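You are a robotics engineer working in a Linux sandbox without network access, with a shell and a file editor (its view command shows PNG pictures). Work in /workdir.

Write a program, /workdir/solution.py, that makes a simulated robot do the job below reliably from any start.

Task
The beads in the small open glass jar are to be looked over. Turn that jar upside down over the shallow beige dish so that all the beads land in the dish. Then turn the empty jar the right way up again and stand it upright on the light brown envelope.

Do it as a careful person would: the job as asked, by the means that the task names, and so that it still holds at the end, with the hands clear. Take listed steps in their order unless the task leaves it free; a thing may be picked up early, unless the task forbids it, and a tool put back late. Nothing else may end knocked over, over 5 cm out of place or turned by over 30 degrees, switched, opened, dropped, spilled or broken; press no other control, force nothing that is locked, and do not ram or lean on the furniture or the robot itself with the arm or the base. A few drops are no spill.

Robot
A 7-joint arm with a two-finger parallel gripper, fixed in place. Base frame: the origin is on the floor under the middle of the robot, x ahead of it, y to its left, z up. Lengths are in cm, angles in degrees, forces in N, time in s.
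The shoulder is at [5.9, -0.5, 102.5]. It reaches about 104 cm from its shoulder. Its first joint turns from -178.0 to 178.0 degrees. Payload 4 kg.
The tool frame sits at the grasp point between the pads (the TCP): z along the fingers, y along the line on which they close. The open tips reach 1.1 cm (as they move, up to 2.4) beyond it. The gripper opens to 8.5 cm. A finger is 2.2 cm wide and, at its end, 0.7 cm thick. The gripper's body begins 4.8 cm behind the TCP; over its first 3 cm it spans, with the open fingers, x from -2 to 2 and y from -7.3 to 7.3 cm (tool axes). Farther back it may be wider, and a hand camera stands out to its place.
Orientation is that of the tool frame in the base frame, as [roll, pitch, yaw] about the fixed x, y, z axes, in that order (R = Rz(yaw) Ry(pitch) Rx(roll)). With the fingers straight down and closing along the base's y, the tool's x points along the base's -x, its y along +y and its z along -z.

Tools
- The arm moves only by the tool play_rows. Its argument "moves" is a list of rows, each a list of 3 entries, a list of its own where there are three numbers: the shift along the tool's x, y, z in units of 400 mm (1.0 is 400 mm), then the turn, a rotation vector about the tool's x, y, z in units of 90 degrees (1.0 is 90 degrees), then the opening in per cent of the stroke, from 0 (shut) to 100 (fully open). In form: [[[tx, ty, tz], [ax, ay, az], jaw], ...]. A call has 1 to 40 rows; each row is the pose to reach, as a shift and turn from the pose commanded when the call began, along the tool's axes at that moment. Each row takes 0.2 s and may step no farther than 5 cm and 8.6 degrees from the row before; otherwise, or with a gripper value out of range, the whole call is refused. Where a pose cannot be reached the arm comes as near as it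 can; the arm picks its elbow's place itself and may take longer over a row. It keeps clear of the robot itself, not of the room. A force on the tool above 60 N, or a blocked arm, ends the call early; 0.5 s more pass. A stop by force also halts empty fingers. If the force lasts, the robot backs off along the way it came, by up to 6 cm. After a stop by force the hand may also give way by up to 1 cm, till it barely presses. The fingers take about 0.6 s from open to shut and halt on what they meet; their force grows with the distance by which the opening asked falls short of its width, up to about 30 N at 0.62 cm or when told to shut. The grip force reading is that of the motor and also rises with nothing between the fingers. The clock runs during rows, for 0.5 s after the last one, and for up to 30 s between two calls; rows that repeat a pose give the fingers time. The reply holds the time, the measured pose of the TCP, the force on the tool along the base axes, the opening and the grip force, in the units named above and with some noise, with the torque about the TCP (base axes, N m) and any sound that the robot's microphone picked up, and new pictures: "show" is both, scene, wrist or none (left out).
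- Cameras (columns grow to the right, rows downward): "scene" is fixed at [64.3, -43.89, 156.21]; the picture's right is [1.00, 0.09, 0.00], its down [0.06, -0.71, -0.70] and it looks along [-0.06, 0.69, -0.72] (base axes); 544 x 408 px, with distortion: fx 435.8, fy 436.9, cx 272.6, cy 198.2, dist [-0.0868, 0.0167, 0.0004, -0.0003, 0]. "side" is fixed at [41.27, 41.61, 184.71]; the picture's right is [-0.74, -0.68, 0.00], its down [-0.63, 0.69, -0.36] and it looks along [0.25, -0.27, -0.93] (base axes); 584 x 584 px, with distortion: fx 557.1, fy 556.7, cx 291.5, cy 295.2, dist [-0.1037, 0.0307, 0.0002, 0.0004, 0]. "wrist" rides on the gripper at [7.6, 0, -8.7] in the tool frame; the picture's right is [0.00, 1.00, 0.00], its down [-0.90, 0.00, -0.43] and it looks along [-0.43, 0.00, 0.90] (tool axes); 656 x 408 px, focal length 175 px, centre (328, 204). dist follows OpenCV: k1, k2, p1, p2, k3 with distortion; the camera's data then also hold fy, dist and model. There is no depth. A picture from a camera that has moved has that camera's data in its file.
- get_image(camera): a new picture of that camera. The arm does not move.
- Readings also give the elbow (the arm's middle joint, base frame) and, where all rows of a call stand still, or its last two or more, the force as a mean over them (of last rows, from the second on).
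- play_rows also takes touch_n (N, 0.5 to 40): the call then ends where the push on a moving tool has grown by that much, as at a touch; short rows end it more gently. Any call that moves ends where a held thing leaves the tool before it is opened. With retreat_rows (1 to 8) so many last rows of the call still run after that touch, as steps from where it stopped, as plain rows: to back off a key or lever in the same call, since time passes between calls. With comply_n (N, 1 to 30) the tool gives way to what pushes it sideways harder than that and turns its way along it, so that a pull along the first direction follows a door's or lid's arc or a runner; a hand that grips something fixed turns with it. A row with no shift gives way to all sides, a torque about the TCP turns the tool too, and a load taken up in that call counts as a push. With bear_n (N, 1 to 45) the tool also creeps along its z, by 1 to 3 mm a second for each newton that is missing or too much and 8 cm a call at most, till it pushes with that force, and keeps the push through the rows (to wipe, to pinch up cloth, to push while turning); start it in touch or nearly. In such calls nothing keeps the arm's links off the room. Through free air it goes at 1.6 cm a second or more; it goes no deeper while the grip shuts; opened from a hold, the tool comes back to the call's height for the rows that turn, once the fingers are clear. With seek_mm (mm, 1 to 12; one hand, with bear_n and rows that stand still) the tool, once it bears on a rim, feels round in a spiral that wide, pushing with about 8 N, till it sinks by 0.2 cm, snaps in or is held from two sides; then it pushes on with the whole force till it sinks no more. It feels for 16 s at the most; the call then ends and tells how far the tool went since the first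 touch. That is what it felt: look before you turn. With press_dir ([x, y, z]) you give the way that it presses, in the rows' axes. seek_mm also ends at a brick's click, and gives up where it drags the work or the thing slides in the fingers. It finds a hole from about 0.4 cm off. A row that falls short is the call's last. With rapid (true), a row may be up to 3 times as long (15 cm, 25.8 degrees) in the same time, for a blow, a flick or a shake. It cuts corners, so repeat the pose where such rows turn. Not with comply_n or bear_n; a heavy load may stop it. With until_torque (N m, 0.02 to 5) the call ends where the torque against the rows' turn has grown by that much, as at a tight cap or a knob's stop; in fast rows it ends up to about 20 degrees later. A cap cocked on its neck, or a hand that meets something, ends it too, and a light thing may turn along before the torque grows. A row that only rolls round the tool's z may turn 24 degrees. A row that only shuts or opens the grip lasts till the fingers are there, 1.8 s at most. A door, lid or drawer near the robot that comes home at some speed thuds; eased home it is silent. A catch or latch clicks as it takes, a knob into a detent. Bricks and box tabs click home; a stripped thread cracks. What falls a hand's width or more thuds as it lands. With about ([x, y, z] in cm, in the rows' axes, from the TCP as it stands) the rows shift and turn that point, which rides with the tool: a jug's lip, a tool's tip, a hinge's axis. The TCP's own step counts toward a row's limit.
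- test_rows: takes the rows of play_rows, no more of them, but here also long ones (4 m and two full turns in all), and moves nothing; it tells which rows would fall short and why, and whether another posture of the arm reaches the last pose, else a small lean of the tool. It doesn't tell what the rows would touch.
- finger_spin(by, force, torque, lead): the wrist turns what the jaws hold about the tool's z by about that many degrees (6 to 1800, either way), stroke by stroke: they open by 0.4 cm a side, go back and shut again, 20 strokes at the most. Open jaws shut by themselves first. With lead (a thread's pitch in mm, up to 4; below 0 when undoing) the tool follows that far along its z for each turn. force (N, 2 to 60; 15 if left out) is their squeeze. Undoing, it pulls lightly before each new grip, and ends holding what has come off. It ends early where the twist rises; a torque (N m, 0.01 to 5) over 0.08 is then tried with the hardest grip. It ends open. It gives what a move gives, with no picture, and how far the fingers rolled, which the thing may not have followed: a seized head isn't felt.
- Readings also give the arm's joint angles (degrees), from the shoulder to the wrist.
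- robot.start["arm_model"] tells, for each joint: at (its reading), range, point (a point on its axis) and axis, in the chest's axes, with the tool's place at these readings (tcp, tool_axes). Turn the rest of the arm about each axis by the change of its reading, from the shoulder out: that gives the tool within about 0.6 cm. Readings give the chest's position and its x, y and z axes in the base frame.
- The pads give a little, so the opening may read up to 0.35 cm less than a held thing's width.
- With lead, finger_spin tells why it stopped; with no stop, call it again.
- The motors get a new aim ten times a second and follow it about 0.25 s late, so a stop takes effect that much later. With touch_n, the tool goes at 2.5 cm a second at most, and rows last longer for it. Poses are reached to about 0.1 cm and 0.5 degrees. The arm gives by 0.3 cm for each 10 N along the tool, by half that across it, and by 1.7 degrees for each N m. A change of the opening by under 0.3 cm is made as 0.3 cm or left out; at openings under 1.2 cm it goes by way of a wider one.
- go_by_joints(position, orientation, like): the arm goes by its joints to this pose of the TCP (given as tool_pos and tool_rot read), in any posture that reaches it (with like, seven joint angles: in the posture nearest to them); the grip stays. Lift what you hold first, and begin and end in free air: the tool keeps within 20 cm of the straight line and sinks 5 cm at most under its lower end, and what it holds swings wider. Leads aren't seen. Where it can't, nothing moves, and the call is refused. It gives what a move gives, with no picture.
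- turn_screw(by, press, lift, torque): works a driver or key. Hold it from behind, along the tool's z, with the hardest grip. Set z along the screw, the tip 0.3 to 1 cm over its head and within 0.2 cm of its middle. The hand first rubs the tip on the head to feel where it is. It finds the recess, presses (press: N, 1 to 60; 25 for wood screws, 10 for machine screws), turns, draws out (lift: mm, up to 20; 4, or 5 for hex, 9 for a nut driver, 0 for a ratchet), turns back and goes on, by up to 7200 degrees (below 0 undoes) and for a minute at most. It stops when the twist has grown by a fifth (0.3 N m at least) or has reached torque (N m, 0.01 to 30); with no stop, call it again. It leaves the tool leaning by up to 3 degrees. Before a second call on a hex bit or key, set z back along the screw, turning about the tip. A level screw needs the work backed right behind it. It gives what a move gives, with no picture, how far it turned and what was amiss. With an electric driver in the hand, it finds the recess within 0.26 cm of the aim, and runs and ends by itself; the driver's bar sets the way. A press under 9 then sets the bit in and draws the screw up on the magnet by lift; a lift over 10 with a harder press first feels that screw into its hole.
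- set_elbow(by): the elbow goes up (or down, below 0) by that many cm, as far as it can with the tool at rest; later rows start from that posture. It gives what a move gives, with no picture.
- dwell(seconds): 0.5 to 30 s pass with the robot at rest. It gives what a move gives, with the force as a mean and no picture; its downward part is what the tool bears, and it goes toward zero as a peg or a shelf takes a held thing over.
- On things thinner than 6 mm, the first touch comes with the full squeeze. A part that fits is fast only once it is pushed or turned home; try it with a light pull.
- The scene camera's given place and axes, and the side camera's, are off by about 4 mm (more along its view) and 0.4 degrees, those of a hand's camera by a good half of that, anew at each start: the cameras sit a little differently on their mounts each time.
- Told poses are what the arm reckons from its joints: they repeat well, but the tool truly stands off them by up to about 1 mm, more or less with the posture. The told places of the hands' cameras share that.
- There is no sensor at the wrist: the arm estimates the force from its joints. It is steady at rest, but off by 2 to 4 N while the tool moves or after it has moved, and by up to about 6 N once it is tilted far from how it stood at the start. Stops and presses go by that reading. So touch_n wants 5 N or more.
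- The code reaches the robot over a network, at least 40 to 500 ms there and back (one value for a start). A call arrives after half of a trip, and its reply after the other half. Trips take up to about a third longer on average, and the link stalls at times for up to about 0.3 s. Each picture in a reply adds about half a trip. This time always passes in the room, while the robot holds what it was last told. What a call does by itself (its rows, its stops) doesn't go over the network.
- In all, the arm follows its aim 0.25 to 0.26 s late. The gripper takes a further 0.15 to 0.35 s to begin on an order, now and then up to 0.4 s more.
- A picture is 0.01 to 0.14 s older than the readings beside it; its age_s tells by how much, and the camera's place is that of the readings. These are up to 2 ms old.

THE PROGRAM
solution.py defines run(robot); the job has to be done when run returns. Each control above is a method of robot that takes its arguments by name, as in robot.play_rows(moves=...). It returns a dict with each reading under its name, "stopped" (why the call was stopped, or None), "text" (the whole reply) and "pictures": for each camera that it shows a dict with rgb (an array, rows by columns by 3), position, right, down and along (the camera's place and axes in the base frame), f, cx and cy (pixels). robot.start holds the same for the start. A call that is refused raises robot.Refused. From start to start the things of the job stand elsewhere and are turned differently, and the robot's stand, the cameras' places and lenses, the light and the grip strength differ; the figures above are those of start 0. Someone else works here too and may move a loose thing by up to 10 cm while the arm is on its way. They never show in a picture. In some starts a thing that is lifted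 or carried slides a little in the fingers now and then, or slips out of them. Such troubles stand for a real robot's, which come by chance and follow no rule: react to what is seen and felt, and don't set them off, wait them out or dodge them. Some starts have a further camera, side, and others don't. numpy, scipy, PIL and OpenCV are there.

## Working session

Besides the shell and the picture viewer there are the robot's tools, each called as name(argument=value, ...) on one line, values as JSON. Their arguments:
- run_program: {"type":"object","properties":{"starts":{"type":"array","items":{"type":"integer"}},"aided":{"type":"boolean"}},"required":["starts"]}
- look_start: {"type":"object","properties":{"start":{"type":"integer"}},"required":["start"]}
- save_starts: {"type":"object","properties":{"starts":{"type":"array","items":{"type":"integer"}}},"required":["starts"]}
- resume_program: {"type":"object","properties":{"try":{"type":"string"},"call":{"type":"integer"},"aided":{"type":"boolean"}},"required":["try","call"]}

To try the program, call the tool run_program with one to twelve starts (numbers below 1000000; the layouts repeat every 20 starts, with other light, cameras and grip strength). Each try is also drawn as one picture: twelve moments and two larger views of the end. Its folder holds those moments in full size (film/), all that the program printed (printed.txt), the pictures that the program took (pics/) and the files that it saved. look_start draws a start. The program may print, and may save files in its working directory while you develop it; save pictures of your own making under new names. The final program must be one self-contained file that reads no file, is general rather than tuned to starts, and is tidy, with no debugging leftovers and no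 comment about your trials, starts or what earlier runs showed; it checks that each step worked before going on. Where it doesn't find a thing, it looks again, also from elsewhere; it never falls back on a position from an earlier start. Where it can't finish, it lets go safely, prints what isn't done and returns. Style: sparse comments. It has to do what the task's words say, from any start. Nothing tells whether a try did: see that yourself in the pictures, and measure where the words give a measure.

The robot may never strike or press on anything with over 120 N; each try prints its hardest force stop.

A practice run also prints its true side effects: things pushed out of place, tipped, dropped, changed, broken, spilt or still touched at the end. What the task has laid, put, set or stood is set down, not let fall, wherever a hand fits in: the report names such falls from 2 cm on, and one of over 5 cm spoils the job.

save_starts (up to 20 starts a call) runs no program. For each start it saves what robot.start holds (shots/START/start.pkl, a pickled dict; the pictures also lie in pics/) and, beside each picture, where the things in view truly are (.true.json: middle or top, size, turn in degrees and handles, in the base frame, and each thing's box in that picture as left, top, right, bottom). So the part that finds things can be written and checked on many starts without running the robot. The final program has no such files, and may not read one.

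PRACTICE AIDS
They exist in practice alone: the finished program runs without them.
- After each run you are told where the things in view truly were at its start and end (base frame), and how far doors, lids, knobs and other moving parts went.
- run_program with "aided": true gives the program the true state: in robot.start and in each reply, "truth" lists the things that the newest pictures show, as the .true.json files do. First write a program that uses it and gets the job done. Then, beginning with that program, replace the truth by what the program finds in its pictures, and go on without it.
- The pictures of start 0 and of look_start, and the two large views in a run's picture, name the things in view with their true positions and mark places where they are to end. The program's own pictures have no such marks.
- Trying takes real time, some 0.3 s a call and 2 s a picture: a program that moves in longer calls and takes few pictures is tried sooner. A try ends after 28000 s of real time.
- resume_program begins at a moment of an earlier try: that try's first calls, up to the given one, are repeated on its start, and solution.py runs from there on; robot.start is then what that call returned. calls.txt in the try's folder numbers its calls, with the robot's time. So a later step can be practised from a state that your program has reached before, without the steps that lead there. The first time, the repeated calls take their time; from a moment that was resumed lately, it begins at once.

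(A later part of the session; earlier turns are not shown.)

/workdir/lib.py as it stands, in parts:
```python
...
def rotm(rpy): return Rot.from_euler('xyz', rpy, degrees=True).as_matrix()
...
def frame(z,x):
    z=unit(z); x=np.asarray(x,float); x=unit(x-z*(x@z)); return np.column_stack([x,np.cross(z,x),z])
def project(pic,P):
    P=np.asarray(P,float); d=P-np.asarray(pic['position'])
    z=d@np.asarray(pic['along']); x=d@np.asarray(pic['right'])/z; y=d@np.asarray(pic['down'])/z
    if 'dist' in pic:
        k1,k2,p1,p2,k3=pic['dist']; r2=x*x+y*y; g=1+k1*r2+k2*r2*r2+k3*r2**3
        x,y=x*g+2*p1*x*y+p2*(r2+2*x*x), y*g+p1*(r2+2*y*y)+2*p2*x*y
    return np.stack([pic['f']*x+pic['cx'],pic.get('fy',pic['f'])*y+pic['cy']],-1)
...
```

View /workdir/v/w.jpg

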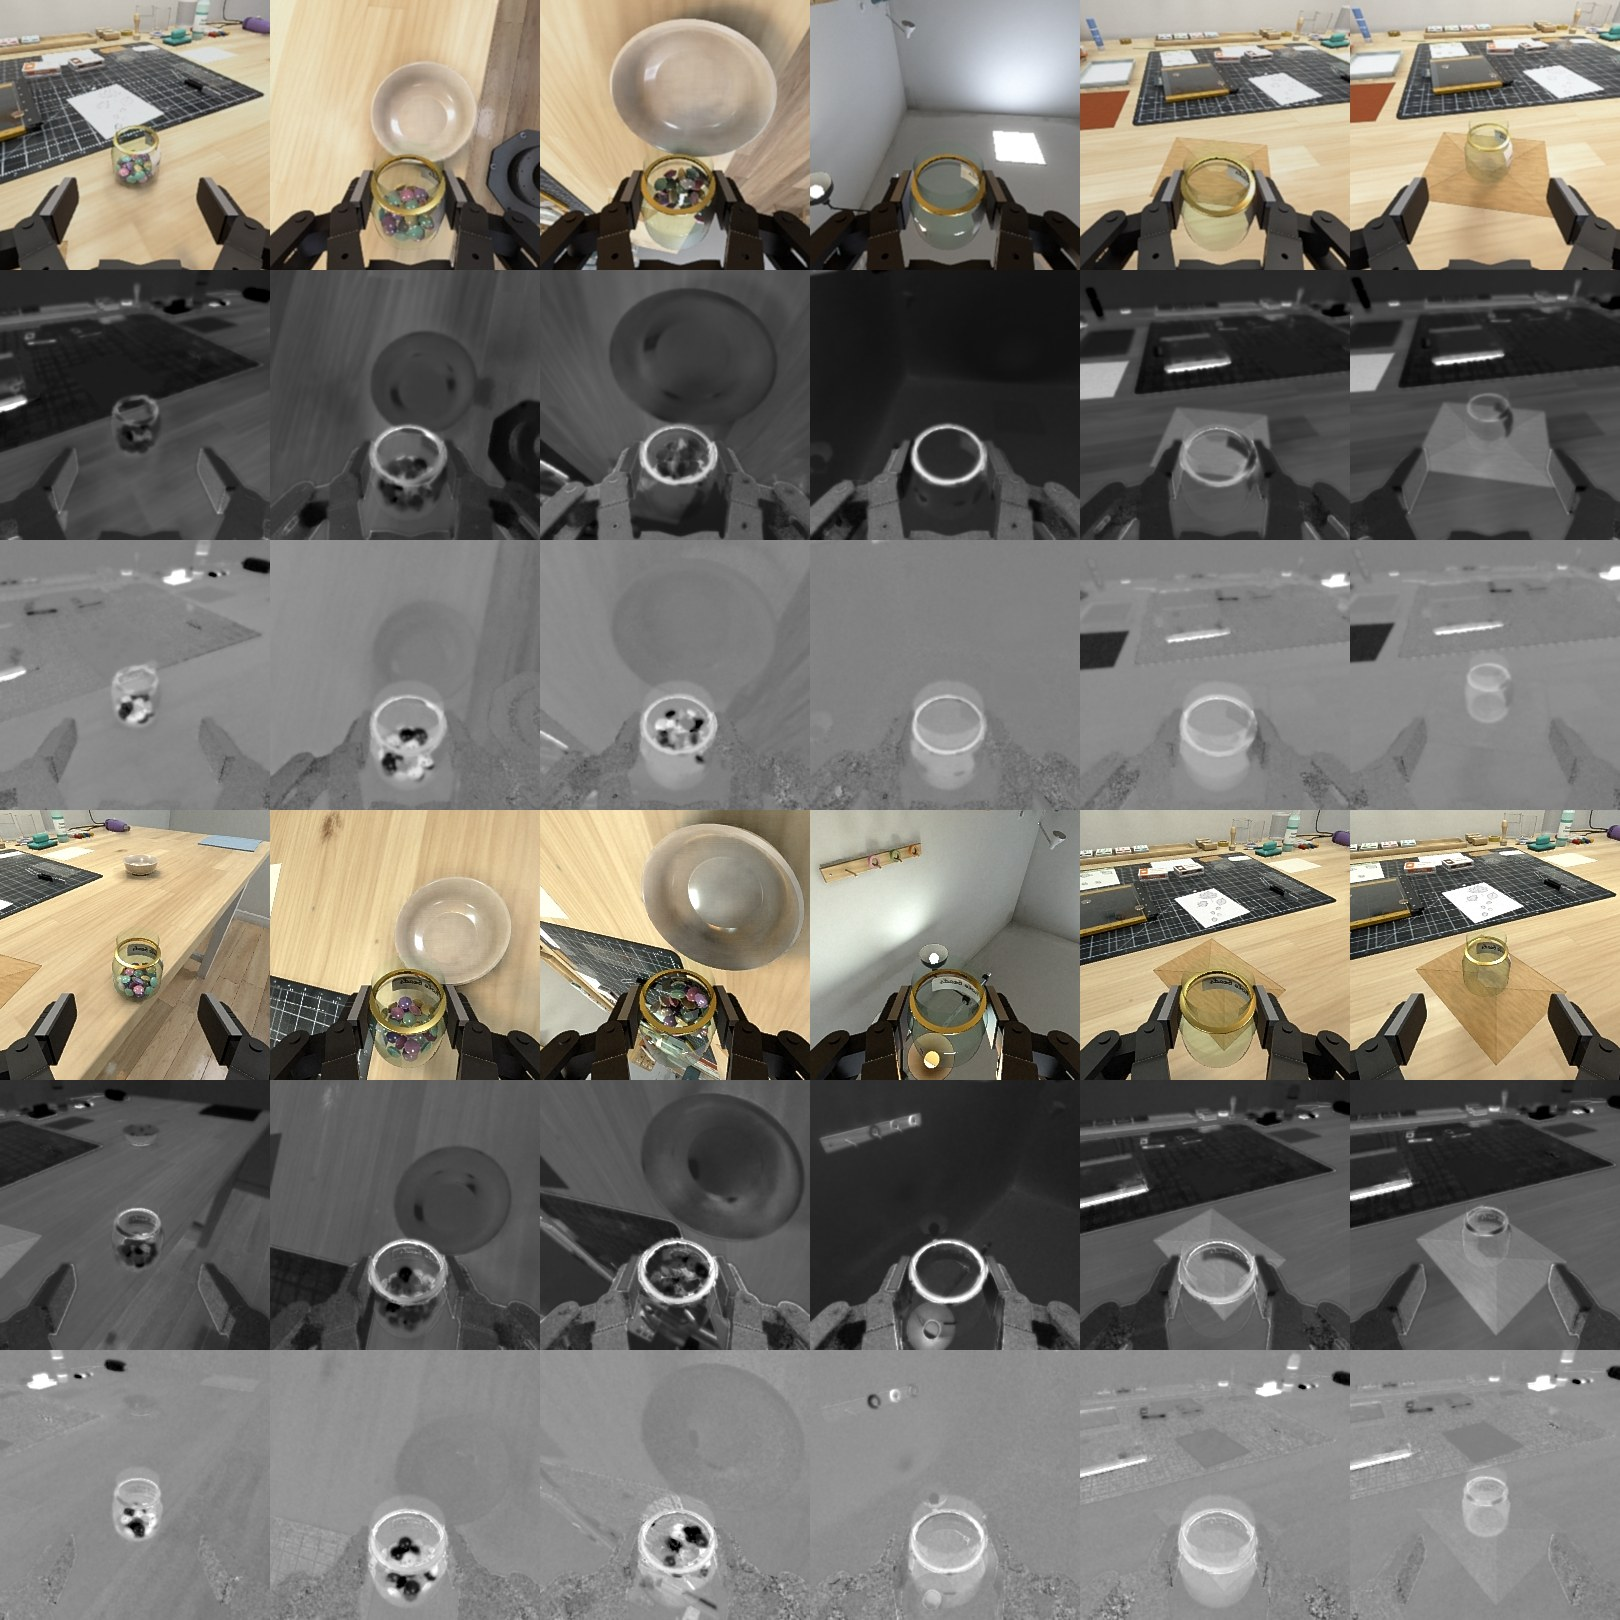

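```bash
cd /workdir; cat > perc.py <<'E'
import itertools
import cv2
import numpy as np
from scipy.spatial.transform import Rotation

TABLE = 80.0
UP = np.array([0.0, 0.0, 1.0])
RING_R, RING_H = 2.0, 5.0
DISH_R, DISH_H = 4.45, 3.05
ENVELOPE = np.array([14.6, 11.1])


def rot(axis, degrees):
    return Rotation.from_euler(axis, degrees, degrees=True).as_matrix()


def box(xs, ys, zs):
    return np.array(list(itertools.product(xs, ys, zs)), float)


def circle(r, z, n):
    t = (np.arange(n) + 0.5) * 2 * np.pi / n
    return np.column_stack([r * np.cos(t), r * np.sin(t), np.full(n, z)])


def grid(*axes):
    return np.stack(np.meshgrid(*axes, indexing="ij"), -1).reshape(-1, len(axes))


def climb(score, x, step, rounds=6):
    """Pattern search for the nearest top of a score that takes many guesses at once."""
    x, step = np.array(x, float), np.array(step, float)
    offsets = grid(*[[0, -1, 1]] * len(x))
    for _ in range(rounds):
        for _ in range(5):
            values = score(x + offsets * step)
            best = int(np.argmax(values))
            x = x + offsets[best] * step
            if best == 0:
                break
        step = step / 2
    return x, float(values[best])


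def search(coarse, fine, guesses, step, tries=4):
    """Refines the best few separate guesses and returns the winner with its score."""
    values = np.concatenate([coarse(guesses[i:i + 2000]) for i in range(0, len(guesses), 2000)])
    found = []
    for _ in range(tries):
        x = guesses[np.argmax(values)]
        values[(np.abs(guesses - x) <= 3.1 * np.array(step)).all(1)] = -np.inf
        found.append(climb(fine, climb(coarse, x, np.array(step) / 2, 1)[0], np.array(step) / 2, 4))
    return max(found, key=lambda f: f[1])


class View:
    """A picture that is read at points of the base frame, as log brightness, yellowness and greenness."""

    def __init__(self, picture, shift=0.0):
        self.picture = picture
        self.eye = np.array(picture["position"], float) + shift
        self.axes = np.array([picture["right"], picture["down"], picture["along"]], float)
        r, g, b = cv2.split(np.log(cv2.GaussianBlur(picture["rgb"].astype(np.float32), (0, 0), 0.7) + 8))
        self.layers = cv2.merge([g, (r + g) / 2 - b, g - 0.6 * r - 0.4 * b, np.ones_like(g)])

    def project(self, points):
        p = self.picture
        x, y, depth = np.moveaxis(((points - self.eye) @ self.axes.T).astype(np.float32), -1, 0)
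        behind = depth < 1
        depth = np.maximum(depth, 1)
        x, y = x / depth, y / depth
        if p.get("dist") is not None:
            k1, k2, p1, p2, k3 = p["dist"]
            r2 = x * x + y * y
            behind |= r2 > 1.5
            k = 1 + r2 * (k1 + r2 * (k2 + r2 * k3))
            x, y = x * k + 2 * p1 * x * y + p2 * (r2 + 2 * x * x), y * k + p1 * (r2 + 2 * y * y) + 2 * p2 * x * y
        pixels = np.stack([p["f"] * x + p["cx"] - 0.5, p.get("fy", p["f"]) * y + p["cy"] - 0.5], -1)
        pixels[behind] = -1e3
        return pixels.astype(np.float32), p["f"] / depth

    def hide(self, points):
        hull = cv2.convexHull(self.project(points)[0].round().astype(np.int32))
        mask = cv2.fillConvexPoly(np.zeros(self.layers.shape[:2], np.uint8), hull, 1)
        self.layers[cv2.dilate(mask, np.ones((5, 5), np.uint8)) > 0, 3] = 0

    def read(self, pixels):
        return cv2.remap(self.layers, pixels, None, cv2.INTER_LINEAR)

    def across(self, points, tangents, gap, least=1.3):
        """Layers inside, on and outside outlines that run anticlockwise, and where all three are seen."""
        pixels, scale = self.project(points)
        along = self.project(points + 0.1 * tangents)[0] - pixels
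        along /= np.linalg.norm(along, axis=-1, keepdims=True) + 1e-6
        out = along[..., ::-1] * np.float32([-1, 1]) * np.maximum(gap * scale, least)[..., None].astype(np.float32)
        inner, on, outer = self.read(pixels - out), self.read(pixels), self.read(pixels + out)
        return inner, on, outer, inner[..., 3] + on[..., 3] + outer[..., 3] > 2.99


def share(values, seen, least):
    """Mean over the seen part of each outline, less where under the least share of it is seen."""
    return (values * seen).sum(-1) / np.maximum(seen.sum(-1), least * seen.shape[-1])


def level(xy, z):
    return np.column_stack([xy[:, :2], np.full(len(xy), z)])[:, None]


def ring_score(view, centres, frames, n, gap):
    ring = circle(RING_R, 0, n)
    points, tangents = ring @ np.swapaxes(frames, -1, -2), np.cross(UP, ring) @ np.swapaxes(frames, -1, -2)
    inner, on, outer, seen = view.across(centres + points, tangents, gap, 1.8)
    inner, on, outer = (v[..., 1] + 2 * v[..., 2] for v in (inner, on, outer))
    ridge = 0.5 * np.minimum(on - inner, on - outer) + 0.25 * (2 * on - inner - outer)
    return share(np.tanh(ridge / 0.25), seen, 0.7)


def dish_score(view, xy, n, gap):
    rim = circle(DISH_R, 0, n)
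    inner, _, outer, seen = view.across(level(xy, TABLE + DISH_H) + rim, np.cross(UP, rim), gap)
    step = outer - inner
    greyer = np.tanh((step[..., 1] + 1.5 * step[..., 2]) / 0.12)
    return share(np.where(step[..., 0] < -0.45, 0.4, np.where(step[..., 0] > 0.6, -0.3, greyer)), seen, 0.6)


def envelope_score(view, poses, n, gap):
    t = np.linspace(-0.8, 0.8, n)
    a, b = ENVELOPE / 2
    edge = np.concatenate([a + 1j * b * t, -a * t + 1j * b])
    turn = np.exp(1j * np.radians(poses[:, 2:]))
    points, tangents = turn * np.r_[edge, -edge], turn * np.repeat([1j, -1, -1j, 1], n)
    points, tangents = (np.stack([v.real, v.imag, 0 * v.real], -1) for v in (points, tangents))
    inner, _, outer, seen = view.across(level(poses, TABLE + 0.1) + points, tangents, gap)
    step = inner - outer
    browner = np.tanh(np.minimum(step[..., 1], step[..., 1] / 2 - step[..., 0]) / 0.12)
    return share(np.where((step[..., 0] < -0.55) | (np.abs(step[..., 2]) > 0.12), -0.3, browner), seen, 0.6)


def places(near, reach, step):
    xy = grid(*[np.arange(-reach, reach + 1e-6, step)] * 2)
    return xy[np.hypot(*xy.T) <= reach] + np.asarray(near)[:2]


def find_jar(view, near, reach):
    def score(n, gap):
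        return lambda xy: ring_score(view, level(xy, TABLE + RING_H), np.eye(3), n, gap)
    return search(score(16, 0.5), score(64, 0.35), places(near, reach, 0.3), [0.3, 0.3], 6)


def find_dish(view, near, reach):
    def score(n, gap):
        return lambda xy: dish_score(view, xy, n, gap)
    return search(score(24, 0.6), score(96, 0.15), places(near, reach, 0.6), [0.6, 0.6])


def find_envelope(view, near, reach):
    def score(n, gap):
        return lambda poses: envelope_score(view, poses, n, gap)
    xy = places(near, reach, 1.3)
    guesses = np.vstack([np.column_stack([xy, np.full(len(xy), a)]) for a in range(0, 180, 10)])
    return search(score(4, 1.1), score(16, 0.3), guesses, [1.3, 1.3, 10])


def hand_parts(width):
    w = width / 2
    parts = [box([-2, 2], [-4.2, 4.2], [-4.8, -9])]
    for s in (-1, 1):
        parts += [box([-1.15, 1.15], [s * w, s * (w + 1.3)], [1.2 + 0.3 * (8.5 - width), -2.7]),
                  box([-1.9, 1.9], [s * (w + 0.3), s * (w + 3.4)], [-2.4 + 0.3 * (8.5 - width), -8])]
        parts.append(np.vstack([box([-1.9, 1.9], [s * (w + 0.3)], [-2.4]), box([-1.9, 1.9], [s * 0.8, s * 7], [-7])]))
    return parts


def camera_offset(view, p, frame, width):
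    """Where the hand camera truly sits, in tool axes, from the outline of the open pads."""
    w, t = width / 2, np.linspace(0.1, 0.9, 10)[:, None]
    corners = np.array([[-1.1, w, -1.5], [-1.1, w, 1.1], [1.1, w, 1.1], [1.1, w + 0.7, 1.1], [1.1, w + 0.7, 0.3]])
    points = np.vstack([a + t * (b - a) for a, b in zip(corners, corners[1:])])
    tangents = np.repeat(np.diff(corners, axis=0), len(t), 0)
    points, tangents = np.vstack([points, points * [1, -1, 1]]), np.vstack([tangents, -tangents * [1, -1, 1]])

    def score(gap):
        def contrast(shifts):
            inner, _, outer, seen = view.across(p + (points - shifts[:, None]) @ frame.T, tangents @ frame.T, gap, 1.0)
            return share(np.tanh(np.exp(-5) * (np.exp(inner[..., 0]) - np.exp(outer[..., 0]))), seen, 1)
        return contrast
    return search(score(0.15), score(0.05), grid(*[np.arange(-0.9, 0.91, 0.15)] * 3), [0.15] * 3, 2)
E
cat > t1.py <<'E'
from perc import *
import pickle,sys,time,glob
from lib import rotm
np.set_printoptions(precision=2,suppress=True,linewidth=200)
for d in sorted(glob.glob('runs/004_start*')):
    L=pickle.load(open(d+'/log.pkl','rb')); o=[]
    for tag,cam,r,p,ro in L:
        if tag in('survey','pre0','pre1','end'):
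            x,s=camera_offset(View(r['pictures']['wrist']),np.array(p),rotm(ro),r['width']); o.append(f'{x} {s:.2f}')
    print(d[-7:],*o)
E
python3 t1.py
```

```text
_start1 [ 0.29  0.05 -0.17] 0.30 [ 0.33  0.02 -0.13] 0.28 [ 0.33  0.06 -0.11] 0.36
start10 [0.06 0.2  0.31] 0.26 [0.08 0.21 0.33] 0.29 [ 0.48  0.48 -0.18] 0.26 [0.03 0.21 0.39] 0.41
_start2 [ 0.19 -0.22 -0.22] 0.33 [ 0.14 -0.22 -0.31] 0.27 [ 0.18 -0.2  -0.27] 0.30 [ 0.17 -0.21 -0.19] 0.42
_start3 [ 0.23 -0.1   0.1 ] 0.35 [ 0.21 -0.11  0.1 ] 0.37 [ 0.21 -0.14  0.06] 0.42 [ 0.19 -0.09  0.14] 0.41
_start4 [ 0.23 -0.25  0.2 ] 0.33 [ 0.05 -0.22  0.09] 0.35 [ 0.23 -0.24  0.25] 0.44 [ 0.21 -0.28  0.26] 0.47
_start5 [ 0.06 -0.11  0.15] 0.32 [ 0.07 -0.07  0.17] 0.36 [ 0.07 -0.07  0.17] 0.33 [ 0.05 -0.1   0.14] 0.45
_start6 [ 0.08  0.35 -0.11] 0.39 [ 0.11  0.33 -0.09] 0.43 [ 0.13  0.33 -0.07] 0.42 [ 0.06  0.34 -0.06] 0.46
_start7 [0.08 0.06 0.51] 0.26 [-0.11  0.03  0.41] 0.32 [0.02 0.03 0.54] 0.44 [0.01 0.01 0.57] 0.41
_start8 [ 0.24 -0.15  0.12] 0.32 [ 0.23 -0.17  0.17] 0.34 [ 0.23 -0.14  0.12] 0.33 [ 0.23 -0.19  0.22] 0.45
_start9 [ 0.07 -0.17 -0.27] 0.31 [ 0.51 -0.41 -0.84] 0.27 [ 0.09 -0.15 -0.24] 0.39 [ 0.08 -0.14 -0.23] 0.44
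```

```bash
cd /workdir; cat > t2.py <<'E'
from perc import *
import pickle,sys,time,glob
from lib import rotm
g=[]
for d,tg in (('004_start3','pre1'),('004_start6','survey'),('004_start9','end'),('004_start7','start')):
    L=pickle.load(open('runs/'+d+'/log.pkl','rb'))
    for tag,cam,r,p,ro in L:
        if tag==tg:
            R=rotm(ro); p=np.array(p); pic=r['pictures']['wrist']
            x,s=camera_offset(View(pic),p,R,r['width']); v=View(pic,R@x); w=r['width']/2
            im=cv2.resize(pic['rgb'][215:325,370:500,::-1],None,fx=6,fy=6,interpolation=cv2.INTER_CUBIC); im=(255*(im/255.)**.6).astype(np.uint8)
            for q in box([-1.1,1.1],[w,w+.7],[1.1,-2.65]):
                u=(v.project(p+q[None]@R.T)[0][0]-[370,215]+.5)*6-.5; cv2.circle(im,tuple(u.round().astype(int).tolist()),3,(0,0,255),-1)
            g.append(im)
cv2.imwrite('v/w.jpg',np.vstack([np.hstack(g[:2]),np.hstack(g[2:])]),[1,88])
E
python3 t2.py
```

```text
(no output)
```

View /workdir/v/w.jpg

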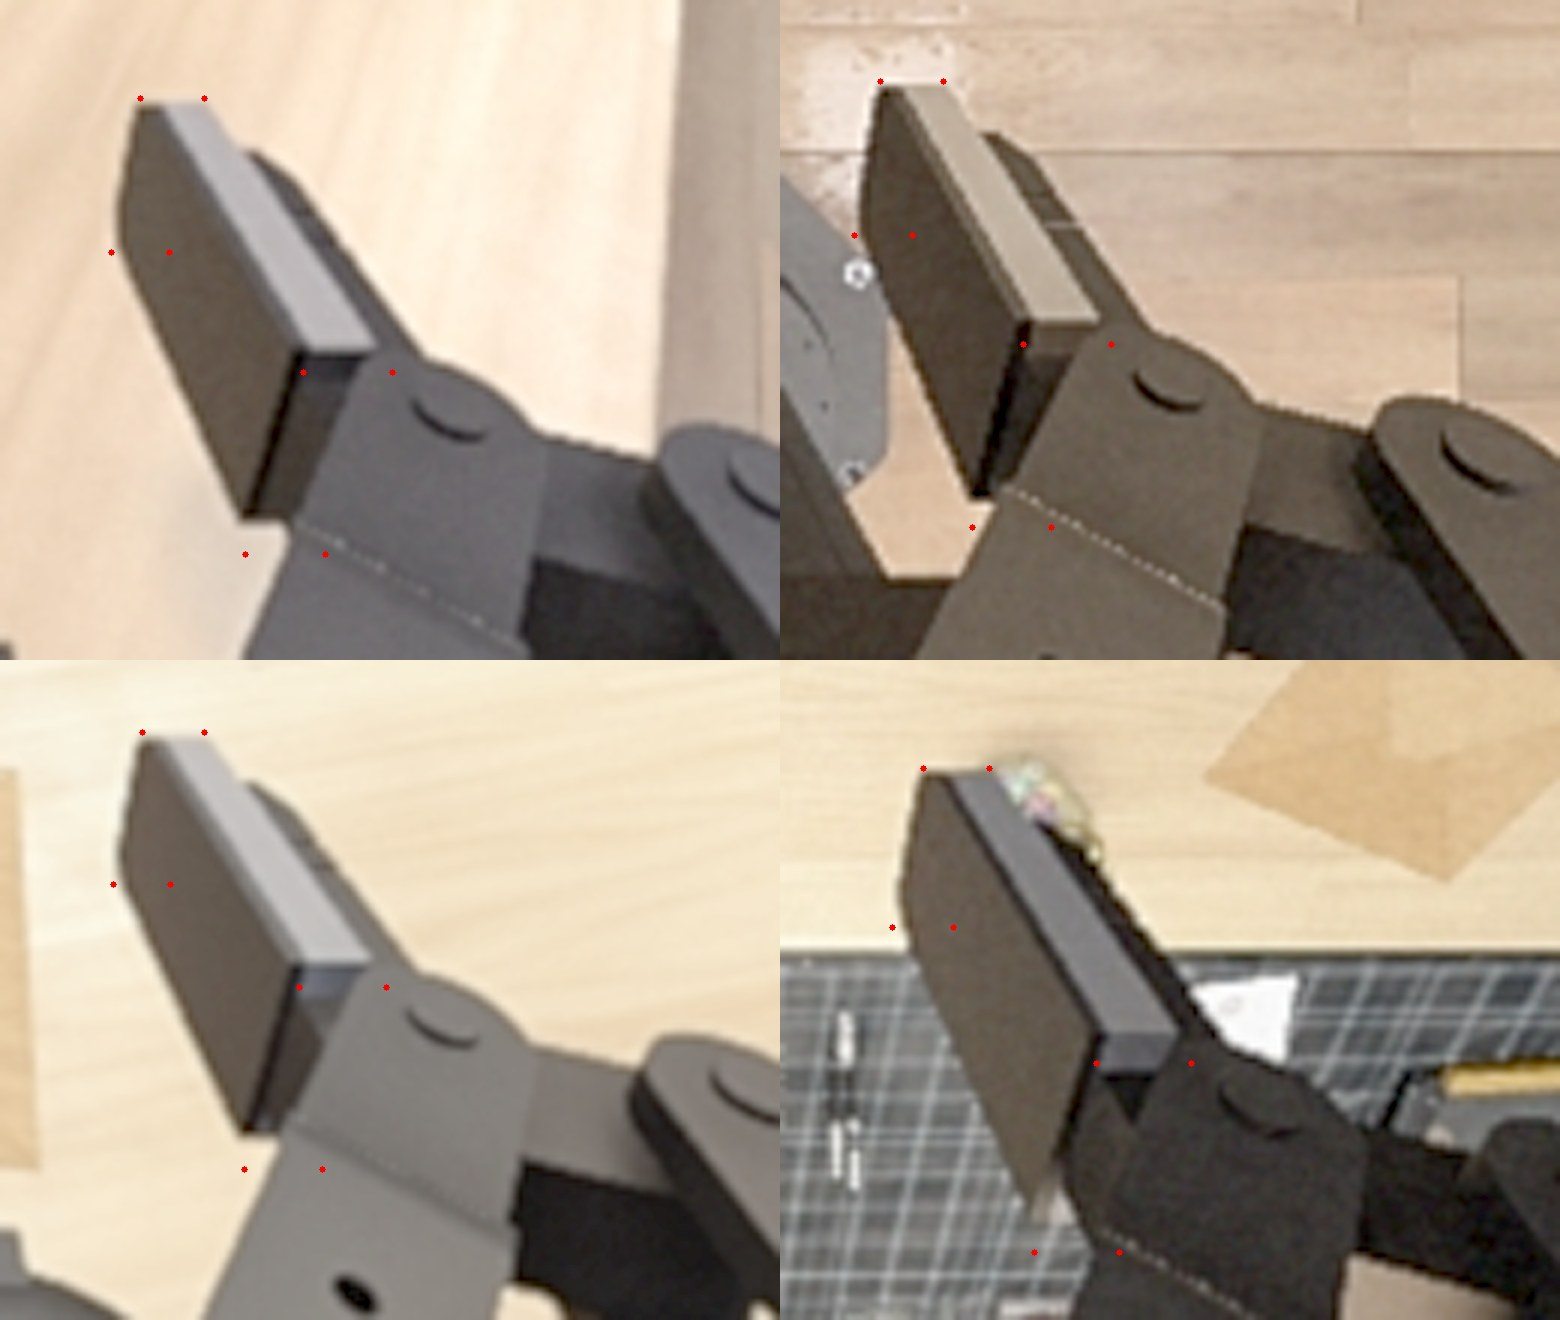

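save_starts(starts=[20,21,22,23,24,25,26,27,28,29,30,31,32,33,34,35,36,37,38,39])

```text
shots/20: start.pkl, pics/000_scene.true.json, pics/000_wrist.true.json, pics/000_side.true.json
shots/21: start.pkl, pics/000_scene.true.json, pics/000_wrist.true.json, pics/000_side.true.json
shots/22: start.pkl, pics/000_scene.true.json, pics/000_wrist.true.json, pics/000_side.true.json
shots/23: start.pkl, pics/000_scene.true.json, pics/000_wrist.true.json, pics/000_side.true.json
shots/24: start.pkl, pics/000_scene.true.json, pics/000_wrist.true.json, pics/000_side.true.json
shots/25: start.pkl, pics/000_scene.true.json, pics/000_wrist.true.json, pics/000_side.true.json
shots/26: start.pkl, pics/000_scene.true.json, pics/000_wrist.true.json, pics/000_side.true.json
shots/27: start.pkl, pics/000_scene.true.json, pics/000_wrist.true.json, pics/000_side.true.json
shots/28: start.pkl, pics/000_scene.true.json, pics/000_wrist.true.json, pics/000_side.true.json
shots/29: start.pkl, pics/000_scene.true.json, pics/000_wrist.true.json, pics/000_side.true.json
shots/30: start.pkl, pics/000_scene.true.json, pics/000_wrist.true.json, pics/000_side.true.json
shots/31: start.pkl, pics/000_scene.true.json, pics/000_wrist.true.json, pics/000_side.true.json
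shots/32: start.pkl, pics/000_scene.true.json, pics/000_wrist.true.json, pics/000_side.true.json
shots/33: start.pkl, pics/000_scene.true.json, pics/000_wrist.true.json, pics/000_side.true.json
shots/34: start.pkl, pics/000_scene.true.json, pics/000_wrist.true.json, pics/000_side.true.json
shots/35: start.pkl, pics/000_scene.true.json, pics/000_wrist.true.json, pics/000_side.true.json
shots/36: start.pkl, pics/000_scene.true.json, pics/000_wrist.true.json, pics/000_side.true.json
shots/37: start.pkl, pics/000_scene.true.json, pics/000_wrist.true.json, pics/000_side.true.json
shots/38: start.pkl, pics/000_scene.true.json, pics/000_wrist.true.json, pics/000_side.true.json
shots/39: start.pkl, pics/000_scene.true.json, pics/000_wrist.true.json, pics/000_side.true.json
```

```bash
cd /workdir; python3 - <<'E'
s=open('perc.py').read()
i=s.index('def camera_offset')
s=s[:i]+'''PAD_EDGES = np.array([[[-1.1, 0.5, -2.5], [-1.1, 0, -2.5]], [[-1.1, 0, -2.5], [-1.1, 0, 0.7]],
                      [[-0.7, 0, 1.1], [0.7, 0, 1.1]], [[1.0, 0, 1.0], [1.0, 0.7, 1.0]],
                      [[1.1, 0.72, 0.9], [1.1, 0.72, 0.2]]])


def camera_offset(view, p, frame, width):
    """How far the hand camera sits off its told place, in tool axes, from the outline of the open pads."""
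    t = np.linspace(0.15, 0.85, 10)[:, None]
    points = np.vstack([a + t * (b - a) for a, b in PAD_EDGES]) + [0, width / 2, 0]
    tangents = np.repeat(PAD_EDGES[:, 1] - PAD_EDGES[:, 0], len(t), 0)
    points, tangents = np.vstack([points, points * [1, -1, 1]]), np.vstack([tangents, tangents * [-1, 1, -1]])

    def score(gap):
        def contrast(shifts):
            inner, _, outer, seen = view.across(p + (points - shifts[:, None]) @ frame.T, tangents @ frame.T, gap, 1.0)
            return share(np.tanh((np.exp(inner[..., 0]) - np.exp(outer[..., 0])) / 80), seen, 1)
        return contrast
    return search(score(0.15), score(0.05), grid(*[np.arange(-0.9, 0.91, 0.15)] * 3), [0.15] * 3, 2)
'''
open('perc.py','w').write(s)
E
cat > t1.py <<'E'
from perc import *
import pickle,sys,time,glob
from lib import rotm
np.set_printoptions(precision=2,suppress=True,linewidth=200)
for d in sorted(glob.glob('runs/004_start*')):
    L=pickle.load(open(d+'/log.pkl','rb')); o=[]; ims=[]
    for tag,cam,r,p,ro in L:
        if tag in('start','survey','pre0','pre1','end'):
            pic=r['pictures']['wrist']; ims.append(pic['rgb'].astype(np.float32))
            if tag in('survey','pre1'): pic=dict(pic,rgb=np.mean(ims,0))
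            elif tag!='end': continue
            x,s=camera_offset(View(pic),np.array(p),rotm(ro),r['width']); o.append(f'{x} {s:.2f}')
    print(d[-7:],*o)
X=[]
for i in range(40):
    r=pickle.load(open(f'shots/{i}/start.pkl','rb'))
    x,s=camera_offset(View(r['pictures']['wrist']),np.array(r['tool_pos']),rotm(r['tool_rot']),r['width']); X.append([*x,s,'side' in r['pictures']])
X=np.array(X); print(X.mean(0),X.std(0),X.min(0),X.max(0))
E
python3 t1.py
```

```text
_start1 [ 0.26  0.03 -0.28] 0.67 [ 0.31  0.06 -0.23] 0.66
start10 [0.03 0.21 0.19] 0.60 [0.05 0.23 0.23] 0.56 [0.   0.21 0.25] 0.70
_start2 [ 0.16 -0.22 -0.32] 0.69 [ 0.14 -0.21 -0.34] 0.63 [ 0.14 -0.21 -0.27] 0.71
_start3 [ 0.22 -0.1  -0.04] 0.78 [ 0.19 -0.14 -0.06] 0.76 [ 0.17 -0.1   0.01] 0.72
_start4 [ 0.16 -0.27  0.11] 0.72 [ 0.21 -0.24  0.14] 0.71 [ 0.18 -0.28  0.14] 0.79
_start5 [ 0.01 -0.12  0.09] 0.76 [ 0.05 -0.07  0.11] 0.71 [ 0.02 -0.11  0.05] 0.74
_start6 [ 0.05  0.35 -0.2 ] 0.73 [ 0.09  0.33 -0.15] 0.72 [ 0.04  0.34 -0.16] 0.75
_start7 [0.01 0.04 0.44] 0.64 [-0.02  0.02  0.45] 0.66 [-0.03  0.    0.44] 0.75
_start8 [ 0.2  -0.16  0.08] 0.76 [ 0.23 -0.14  0.09] 0.71 [ 0.19 -0.18  0.12] 0.78
_start9 [ 0.05 -0.19 -0.4 ] 0.63 [ 0.08 -0.15 -0.4 ] 0.62 [ 0.07 -0.15 -0.39] 0.72
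[ 0.09  0.   -0.06  0.71  1.  ] [0.14 0.16 0.25 0.09 0.  ] [-0.22 -0.35 -0.58  0.41  1.  ] [0.49 0.33 0.43 0.86 1.  ]
```

```bash
cd /workdir; cat > t3.py <<'E'
from perc import *
import perc
import pickle,sys,time,glob
from lib import rotm
np.set_printoptions(precision=2,suppress=True,linewidth=200)
res={}
for d in sorted(glob.glob('runs/004_start*')):
    L=pickle.load(open(d+'/log.pkl','rb')); T={}
    r=L[1][2]; pic=dict(r['pictures']['wrist'],rgb=np.mean([L[k][2]['pictures']['wrist']['rgb'] for k in (0,1)],0))
    off,_=camera_offset(View(pic),np.array(r['tool_pos']),rotm(r['tool_rot']),r['width'])
    for tag,cam,r,p,ro in L:
        for t in r['truth']: T[t['name']]=np.array(t['centre'])
        if 'wrist' not in r['pictures']: continue
        R=rotm(ro); p=np.array(p); v=View(r['pictures']['wrist'],R@off)
        for part in hand_parts(r['width']): v.hide(p+part@R.T)
        if r['width']<6: v.hide(p+np.vstack([circle(2.7,-3.2,16),circle(2.7,1.5,16),circle(2,3.3,16)])@rot('y',110).T@R.T+0.3*R[:,2])
        todo={'survey':'JDE','pre0':'jd','pre1':'jd','lift':'d','over':'d','th75':'d','th100':'d','back65':'d','back20':'d','env0':'e','env':'e','away':'je','end':'je'}.get(tag,'')
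        for c in todo:
            f,n={'j':(find_jar,'bead jar'),'d':(find_dish,'scrap dish'),'e':(find_envelope,'kraft envelope')}[c.lower()]
            t0=time.time()
            x,s=f(v,[65,17],55) if c.isupper() else f(v,T[n]+[3,2,0],12)
            e=x[:2]-T[n][:2]; fw=T[n][:2]-v.eye[:2]; fw/=np.linalg.norm(fw)
            res.setdefault(tag+' '+c,[]).append([e@fw,e@[-fw[1],fw[0]],s,time.time()-t0])
for k,a in res.items():
    a=np.array(a); print(k,'t%.2f'%a[:,3].mean()); print('  fw',a[:,0],' lat',a[:,1]); print('  s ',a[:,2])
E
python3 t3.py
```

```text
survey J t0.24
  fw [-0.14 -0.04 -0.08 -0.1   0.11  0.1  -0.01  0.   -0.07 -0.48]  lat [ 0.11  0.03 -0.08  0.03  0.02 -0.11  0.18  0.05  0.1  -0.05]
  s  [0.48 0.26 0.36 0.21 0.25 0.42 0.35 0.28 0.49 0.24]
survey D t0.09
  fw [-0.1  -0.21  0.02 -0.06  0.15  0.21 -0.05 -0.19 -0.11 -0.18]  lat [ 0.07 -0.05 -0.3   0.06  0.04  0.12  0.09  0.08 -0.03 -0.17]
  s  [0.71 0.72 0.77 0.73 0.58 0.73 0.69 0.71 0.8  0.7 ]
survey E t0.26
  fw [ 0.17  0.1  35.7  -0.03 -0.15 -0.09  0.16 -0.02 -0.03 -0.23]  lat [-0.18  0.01 16.3  -0.07 -0.19 -0.17  0.08  0.05 -0.06 -0.04]
  s  [0.69 0.77 0.84 0.78 0.85 0.65 0.86 0.82 0.87 0.83]
pre0 j t0.02
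  fw [-0.31 -0.12  0.13 -0.17  0.16 -0.14 -0.14  0.29 -0.09 -0.07]  lat [ 0.29 -0.   -0.13 -0.07 -0.06  0.22  0.04 -0.25  0.16  0.32]
  s  [0.37 0.68 0.52 0.55 0.49 0.56 0.59 0.25 0.55 0.37]
pre0 d t0.01
  fw [-0.1  -0.28  0.44  0.21  0.31  0.3  -0.52  0.18 -0.2  -0.  ]  lat [ 0.06 -0.04 -0.47 -0.19 -0.1   0.15 -0.03 -0.02 -0.13 -0.04]
  s  [0.63 0.75 0.69 0.66 0.69 0.76 0.67 0.66 0.76 0.65]
pre1 j t0.02
  fw [-0.53 -0.37 -0.03 -0.1  -0.32 -0.17 -0.45 -0.3  -0.36 -0.46]  lat [ 0.11  0.04 -0.07 -0.07  0.02  0.14  0.03  0.05  0.1   0.02]
  s  [0.56 0.61 0.71 0.63 0.63 0.6  0.59 0.55 0.69 0.35]
pre1 d t0.01
  fw [-0.2  -0.82  0.23  0.1   0.12  0.21  2.76  0.05 -0.29 -0.08]  lat [-0.03  0.05 -0.33 -0.08  0.1   0.09 18.92 -0.05 -0.07  0.1 ]
  s  [0.74 0.7  0.74 0.65 0.39 0.74 0.65 0.72 0.73 0.62]
lift d t0.01
  fw [-0.08 -0.33  0.11  0.15  0.08  0.09 -0.38  0.06 -0.26 -2.08]  lat [-0.03 -0.   -0.35 -0.06 -0.13  0.1  -0.04 -0.01 -0.09  6.91]
  s  [0.61 0.73 0.78 0.62 0.48 0.73 0.68 0.74 0.76 0.1 ]
over d t0.01
  fw [0.02 0.05 0.16 0.17 0.18 0.14 0.01 0.09 0.04 0.05]  lat [-0.08 -0.06 -0.18 -0.12 -0.1   0.04 -0.04 -0.05 -0.06 -0.05]
  s  [0.73 0.67 0.73 0.64 0.68 0.63 0.76 0.8  0.75 0.61]
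th75 d t0.01
  fw [-0.22 -0.27 -0.24 -0.24 -0.12 -0.17 -0.29 -0.18 -0.15]  lat [-0.04  0.01 -0.04  0.02 -0.06 -0.05 -0.16 -0.02  0.05]
  s  [0.82 0.87 0.86 0.72 0.81 0.77 0.79 0.81 0.76]
th100 d t0.01
  fw [-0.33 -0.41 -0.22 -0.23 -0.25 -0.07 -0.33 -0.09 -0.15]  lat [-0.02  0.   -0.02  0.12 -0.04 -0.01 -0.07  0.03  0.14]
  s  [0.68 0.72 0.71 0.61 0.69 0.67 0.74 0.68 0.65]
back65 d t0.01
  fw [-0.15 -0.25 -0.23 -0.09 -0.16 -0.13 -0.2  -0.13 -0.06]  lat [-0.03 -0.07 -0.02  0.03 -0.01 -0.09 -0.11  0.01 -0.02]
  s  [0.82 0.87 0.84 0.8  0.83 0.78 0.78 0.83 0.8 ]
back20 d t0.01
  fw [0.1  0.31 0.25 0.27 0.1  0.12 0.17 0.11 0.09]  lat [-0.15 -0.21 -0.15 -0.12  0.04 -0.08 -0.09 -0.11 -0.06]
  s  [0.45 0.51 0.43 0.53 0.45 0.49 0.55 0.5  0.47]
env0 e t0.03
  fw [0.1  0.13 0.23 0.12 0.22 0.19 0.27 0.12 0.37]  lat [-0.09 -0.02 -0.26 -0.05  0.35  0.06  0.07 -0.22 -0.1 ]
  s  [0.56 0.62 0.58 0.74 0.68 0.47 0.61 0.63 0.49]
env e t0.03
  fw [ 6.65  9.17  8.17 10.76 10.03  3.95  4.86  2.67  3.35]  lat [11.7   1.71  6.08  9.13  1.15  9.78 -8.39  2.58  8.31]
  s  [0.08 0.4  0.39 0.14 0.2  0.14 0.11 0.21 0.38]
away j t0.02
  fw [-0.26 -0.22 -0.36 -0.26 -0.38 -0.3  -0.41 -0.36 -0.28]  lat [ 0.04 -0.22  0.06 -0.17  0.11  0.03 -0.04  0.04 -0.1 ]
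  s  [0.64 0.42 0.41 0.57 0.51 0.7  0.33 0.39 0.53]
away e t0.03
  fw [ 0.02  0.13  0.05  0.28 -0.09  0.19 -0.07  0.13  0.12]  lat [ 0.08 -0.31 -0.07  0.    0.04  0.14 -0.15 -0.04 -0.07]
  s  [0.86 0.84 0.81 0.84 0.77 0.85 0.86 0.79 0.83]
end j t0.02
  fw [-0.08  0.03 -0.01  0.1   0.   -0.03  0.13 -0.04 -0.16]  lat [ 0.05  0.1  -0.03 -0.11  0.36  0.15  0.17  0.24 -0.06]
  s  [0.36 0.44 0.43 0.42 0.5  0.46 0.2  0.45 0.41]
end e t0.03
  fw [ 0.1   0.27  0.08  0.23  0.14  0.02  0.06  0.05 -0.06]  lat [ 0.08 -0.22 -0.15 -0.1   0.14  0.07 -0.06 -0.07 -0.02]
  s  [0.88 0.88 0.84 0.93 0.87 0.92 0.89 0.9  0.92]
```

```bash
cd /workdir; cat > data.py <<'E'
from perc import *
import pickle,sys,time,glob
from lib import rotm
np.set_printoptions(precision=2,suppress=True,linewidth=200)
def load(tags,pat='runs/00[4]_start*'):
    out=[]
    for d in sorted(glob.glob(pat)):
        L=pickle.load(open(d+'/log.pkl','rb')); T={}
        r=L[1][2]; pic=dict(r['pictures']['wrist'],rgb=np.mean([L[k][2]['pictures']['wrist']['rgb'] for k in (0,1)],0))
        off,_=camera_offset(View(pic),np.array(r['tool_pos']),rotm(r['tool_rot']),r['width'])
        for tag,cam,r,p,ro in L:
            for t in r['truth']: T[t['name']]=t
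            if tag not in tags: continue
            R=rotm(ro); p=np.array(p); v=View(r['pictures']['wrist'],R@off)
            for part in hand_parts(r['width']): v.hide(p+part@R.T)
            v.R=R; v.p=p; v.tag=tag; v.T=dict(T); v.d=d; v.eye0=v.eye.copy(); v.width=r['width']
            out.append(v)
    return out
def hidejar(v):
    if v.width<6: v.hide(v.p+np.vstack([circle(2.7,-3.2,16),circle(2.7,1.5,16),circle(2,3.3,16)])@rot('y',110).T@v.R.T+0.3*v.R[:,2])
E
cat > t4.py <<'E'
from data import *
import perc
from scipy.optimize import minimize
VJ=load(('pre0','pre1','at','away','end')); VD=load(('over','th75','th100','back65'))
for v in VD: hidejar(v)
def ev(V,name,fn,b):
    o=[]
    for v in V:
        v.eye=v.eye0+v.R@np.array([b[0],0,b[1]]); c=np.array(v.T[name]['centre'][:2])
        x,s=climb(fn(v),c,[.15,.15],4); fw=c-v.eye[:2]; fw/=np.linalg.norm(fw); e=x-c
        o.append([e@fw,e@[-fw[1],fw[0]],s])
    return np.array(o)
fj=lambda v:(lambda xy: ring_score(v,level(xy,TABLE+perc.RING_H),np.eye(3),64,.35))
fd=lambda v:(lambda xy: dish_score(v,xy,96,.15))
for b in ((0,0),(-.09,.06)):
  for r in (1.9,2.0,2.1):
    for h in (4.7,4.85,5.0,5.15):
        perc.RING_R,perc.RING_H=r,h; o=ev(VJ,'bead jar',fj,b)
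        print('ring',b,r,h,'mean',o.mean(0),'rms',np.sqrt((o[:,:2]**2).mean(0)))
  for r in (4.25,4.35,4.45):
    for h in (2.8,2.95,3.1):
        perc.DISH_R,perc.DISH_H=r,h; o=ev(VD,'scrap dish',fd,b)
        print('dish',b,r,h,'mean',o.mean(0),'rms',np.sqrt((o[:,:2]**2).mean(0)))
for v in load(('survey',)):
    o=[]
    for c,sz in ((v.T['kraft envelope']['centre'],0),(v.T.get('rust card base',{}).get('centre'),1)):
        if c is None: continue
        c=np.array(c); P=(c+circle(3,0,20))[None]; Q=(c+circle(10,0,40))[None]
        a=v.read(v.project(P)[0])[0]; b=v.read(v.project(Q)[0])[0]; b=b[b[:,3]>.99]
        o.append(np.median(a[a[:,3]>.99],0)[:3]-np.median(b,0)[:3]); o.append(np.median(a[a[:,3]>.99],0)[:3])
    print(v.d[-7:],*o)
E
python3 t4.py 2>&1 | grep -v Warn
```

```text
ring (0, 0) 1.9 4.7 mean [ 0.14 -0.02  0.5 ] rms [0.23 0.12]
ring (0, 0) 1.9 4.85 mean [ 0.04 -0.    0.54] rms [0.17 0.12]
ring (0, 0) 1.9 5.0 mean [-0.08 -0.    0.56] rms [0.18 0.12]
ring (0, 0) 1.9 5.15 mean [-0.23 -0.    0.56] rms [0.3  0.13]
ring (0, 0) 2.0 4.7 mean [0.1  0.02 0.56] rms [0.17 0.13]
ring (0, 0) 2.0 4.85 mean [-0.03  0.03  0.57] rms [0.14 0.14]
ring (0, 0) 2.0 5.0 mean [-0.15  0.04  0.57] rms [0.22 0.14]
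ring (0, 0) 2.0 5.15 mean [-0.29  0.03  0.56] rms [0.35 0.11]
ring (0, 0) 2.1 4.7 mean [0.1  0.03 0.55] rms [0.15 0.13]
ring (0, 0) 2.1 4.85 mean [-0.03  0.01  0.52] rms [0.14 0.13]
ring (0, 0) 2.1 5.0 mean [-0.16  0.02  0.47] rms [0.23 0.13]
ring (0, 0) 2.1 5.15 mean [-0.22 -0.01  0.39] rms [0.34 0.15]
dish (0, 0) 4.25 2.8 mean [-0.02 -0.09  0.36] rms [0.35 0.32]
dish (0, 0) 4.25 2.95 mean [-0.07 -0.09  0.38] rms [0.34 0.26]
dish (0, 0) 4.25 3.1 mean [-0.17 -0.05  0.45] rms [0.36 0.16]
dish (0, 0) 4.35 2.8 mean [-0.17 -0.01  0.44] rms [0.32 0.15]
dish (0, 0) 4.35 2.95 mean [-0.17 -0.04  0.56] rms [0.31 0.13]
dish (0, 0) 4.35 3.1 mean [-0.19 -0.05  0.66] rms [0.28 0.1 ]
dish (0, 0) 4.45 2.8 mean [-0.09 -0.06  0.64] rms [0.22 0.1 ]
dish (0, 0) 4.45 2.95 mean [-0.11 -0.04  0.73] rms [0.2  0.08]
dish (0, 0) 4.45 3.1 mean [-0.13 -0.03  0.76] rms [0.2  0.07]
ring (-0.09, 0.06) 1.9 4.7 mean [ 0.1  -0.01  0.53] rms [0.2  0.12]
ring (-0.09, 0.06) 1.9 4.85 mean [-0.02  0.    0.55] rms [0.17 0.12]
ring (-0.09, 0.06) 1.9 5.0 mean [-0.15 -0.01  0.56] rms [0.22 0.13]
ring (-0.09, 0.06) 1.9 5.15 mean [-0.3   0.01  0.57] rms [0.37 0.13]
ring (-0.09, 0.06) 2.0 4.7 mean [0.04 0.03 0.57] rms [0.14 0.14]
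ring (-0.09, 0.06) 2.0 4.85 mean [-0.09  0.03  0.57] rms [0.18 0.13]
ring (-0.09, 0.06) 2.0 5.0 mean [-0.22  0.03  0.56] rms [0.29 0.11]
ring (-0.09, 0.06) 2.0 5.15 mean [-0.36  0.04  0.55] rms [0.42 0.13]
ring (-0.09, 0.06) 2.1 4.7 mean [0.04 0.03 0.53] rms [0.14 0.13]
ring (-0.09, 0.06) 2.1 4.85 mean [-0.1   0.01  0.49] rms [0.18 0.13]
ring (-0.09, 0.06) 2.1 5.0 mean [-0.19  0.    0.42] rms [0.29 0.14]
ring (-0.09, 0.06) 2.1 5.15 mean [-0.18 -0.    0.29] rms [0.38 0.23]
dish (-0.09, 0.06) 4.25 2.8 mean [-0.1  -0.01  0.38] rms [0.3  0.25]
dish (-0.09, 0.06) 4.25 2.95 mean [-0.13 -0.02  0.42] rms [0.3  0.19]
dish (-0.09, 0.06) 4.25 3.1 mean [-0.19 -0.01  0.51] rms [0.3  0.12]
dish (-0.09, 0.06) 4.35 2.8 mean [-0.08 -0.    0.48] rms [0.24 0.14]
dish (-0.09, 0.06) 4.35 2.95 mean [-0.13 -0.04  0.6 ] rms [0.2 0.1]
dish (-0.09, 0.06) 4.35 3.1 mean [-0.15 -0.03  0.7 ] rms [0.21 0.08]
dish (-0.09, 0.06) 4.45 2.8 mean [-0.04 -0.02  0.67] rms [0.13 0.07]
dish (-0.09, 0.06) 4.45 2.95 mean [-0.07 -0.01  0.75] rms [0.12 0.06]
dish (-0.09, 0.06) 4.45 3.1 mean [-0.09 -0.    0.77] rms [0.13 0.05]
_start1 [-0.17  0.19  0.  ] [5.05 0.49 0.02]
start10 [-0.2   0.18  0.  ] [5.07 0.47 0.01]
_start2 [-0.19  0.19  0.  ] [5.1  0.5  0.03]
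_start3 [-0.19  0.18 -0.  ] [5.19 0.42 0.  ]
_start4 [-0.22  0.19  0.  ] [5.1  0.54 0.01]
_start5 [-0.18  0.2   0.  ] [ 5.13  0.55 -0.  ]
_start6 [-0.2   0.19 -0.  ] [5.16 0.54 0.02]
_start7 [-0.18  0.19 -0.  ] [5.17 0.49 0.02]
_start8 [-0.19  0.2   0.  ] [5.06 0.49 0.04]
_start9 [-0.17  0.21  0.  ] [5.3  0.42 0.03]
```

```bash
cd /workdir; cat > g6.py <<'E'
from lib import *
import sys
rows=[]
for i in range(2,11):
    L=pickle.load(open(f'runs/004_start{i}/log.pkl','rb')); A=[]
    for t,cam,r,p,ro in L:
        if t in ('th120','th135','th150','th165'):
            A.append(r['pictures']['wrist']['rgb'][120:300,228:428,::-1])
        if t=='back65':
            pic=r['pictures']['wrist']; c=np.array([q for q in r['truth'] if q['name']=='scrap dish'][0]['centre']); u=project(pic,c)
            A.append(cv2.getRectSubPix(pic['rgb'][...,::-1].copy(),(200,180),(float(u[0]),float(u[1]))))
    rows.append(A)
cv2.imwrite('v/w.jpg',np.hstack([np.vstack(A) for A in rows]),[1,90])
E
python3 g6.py
```

```text
(no output)
```

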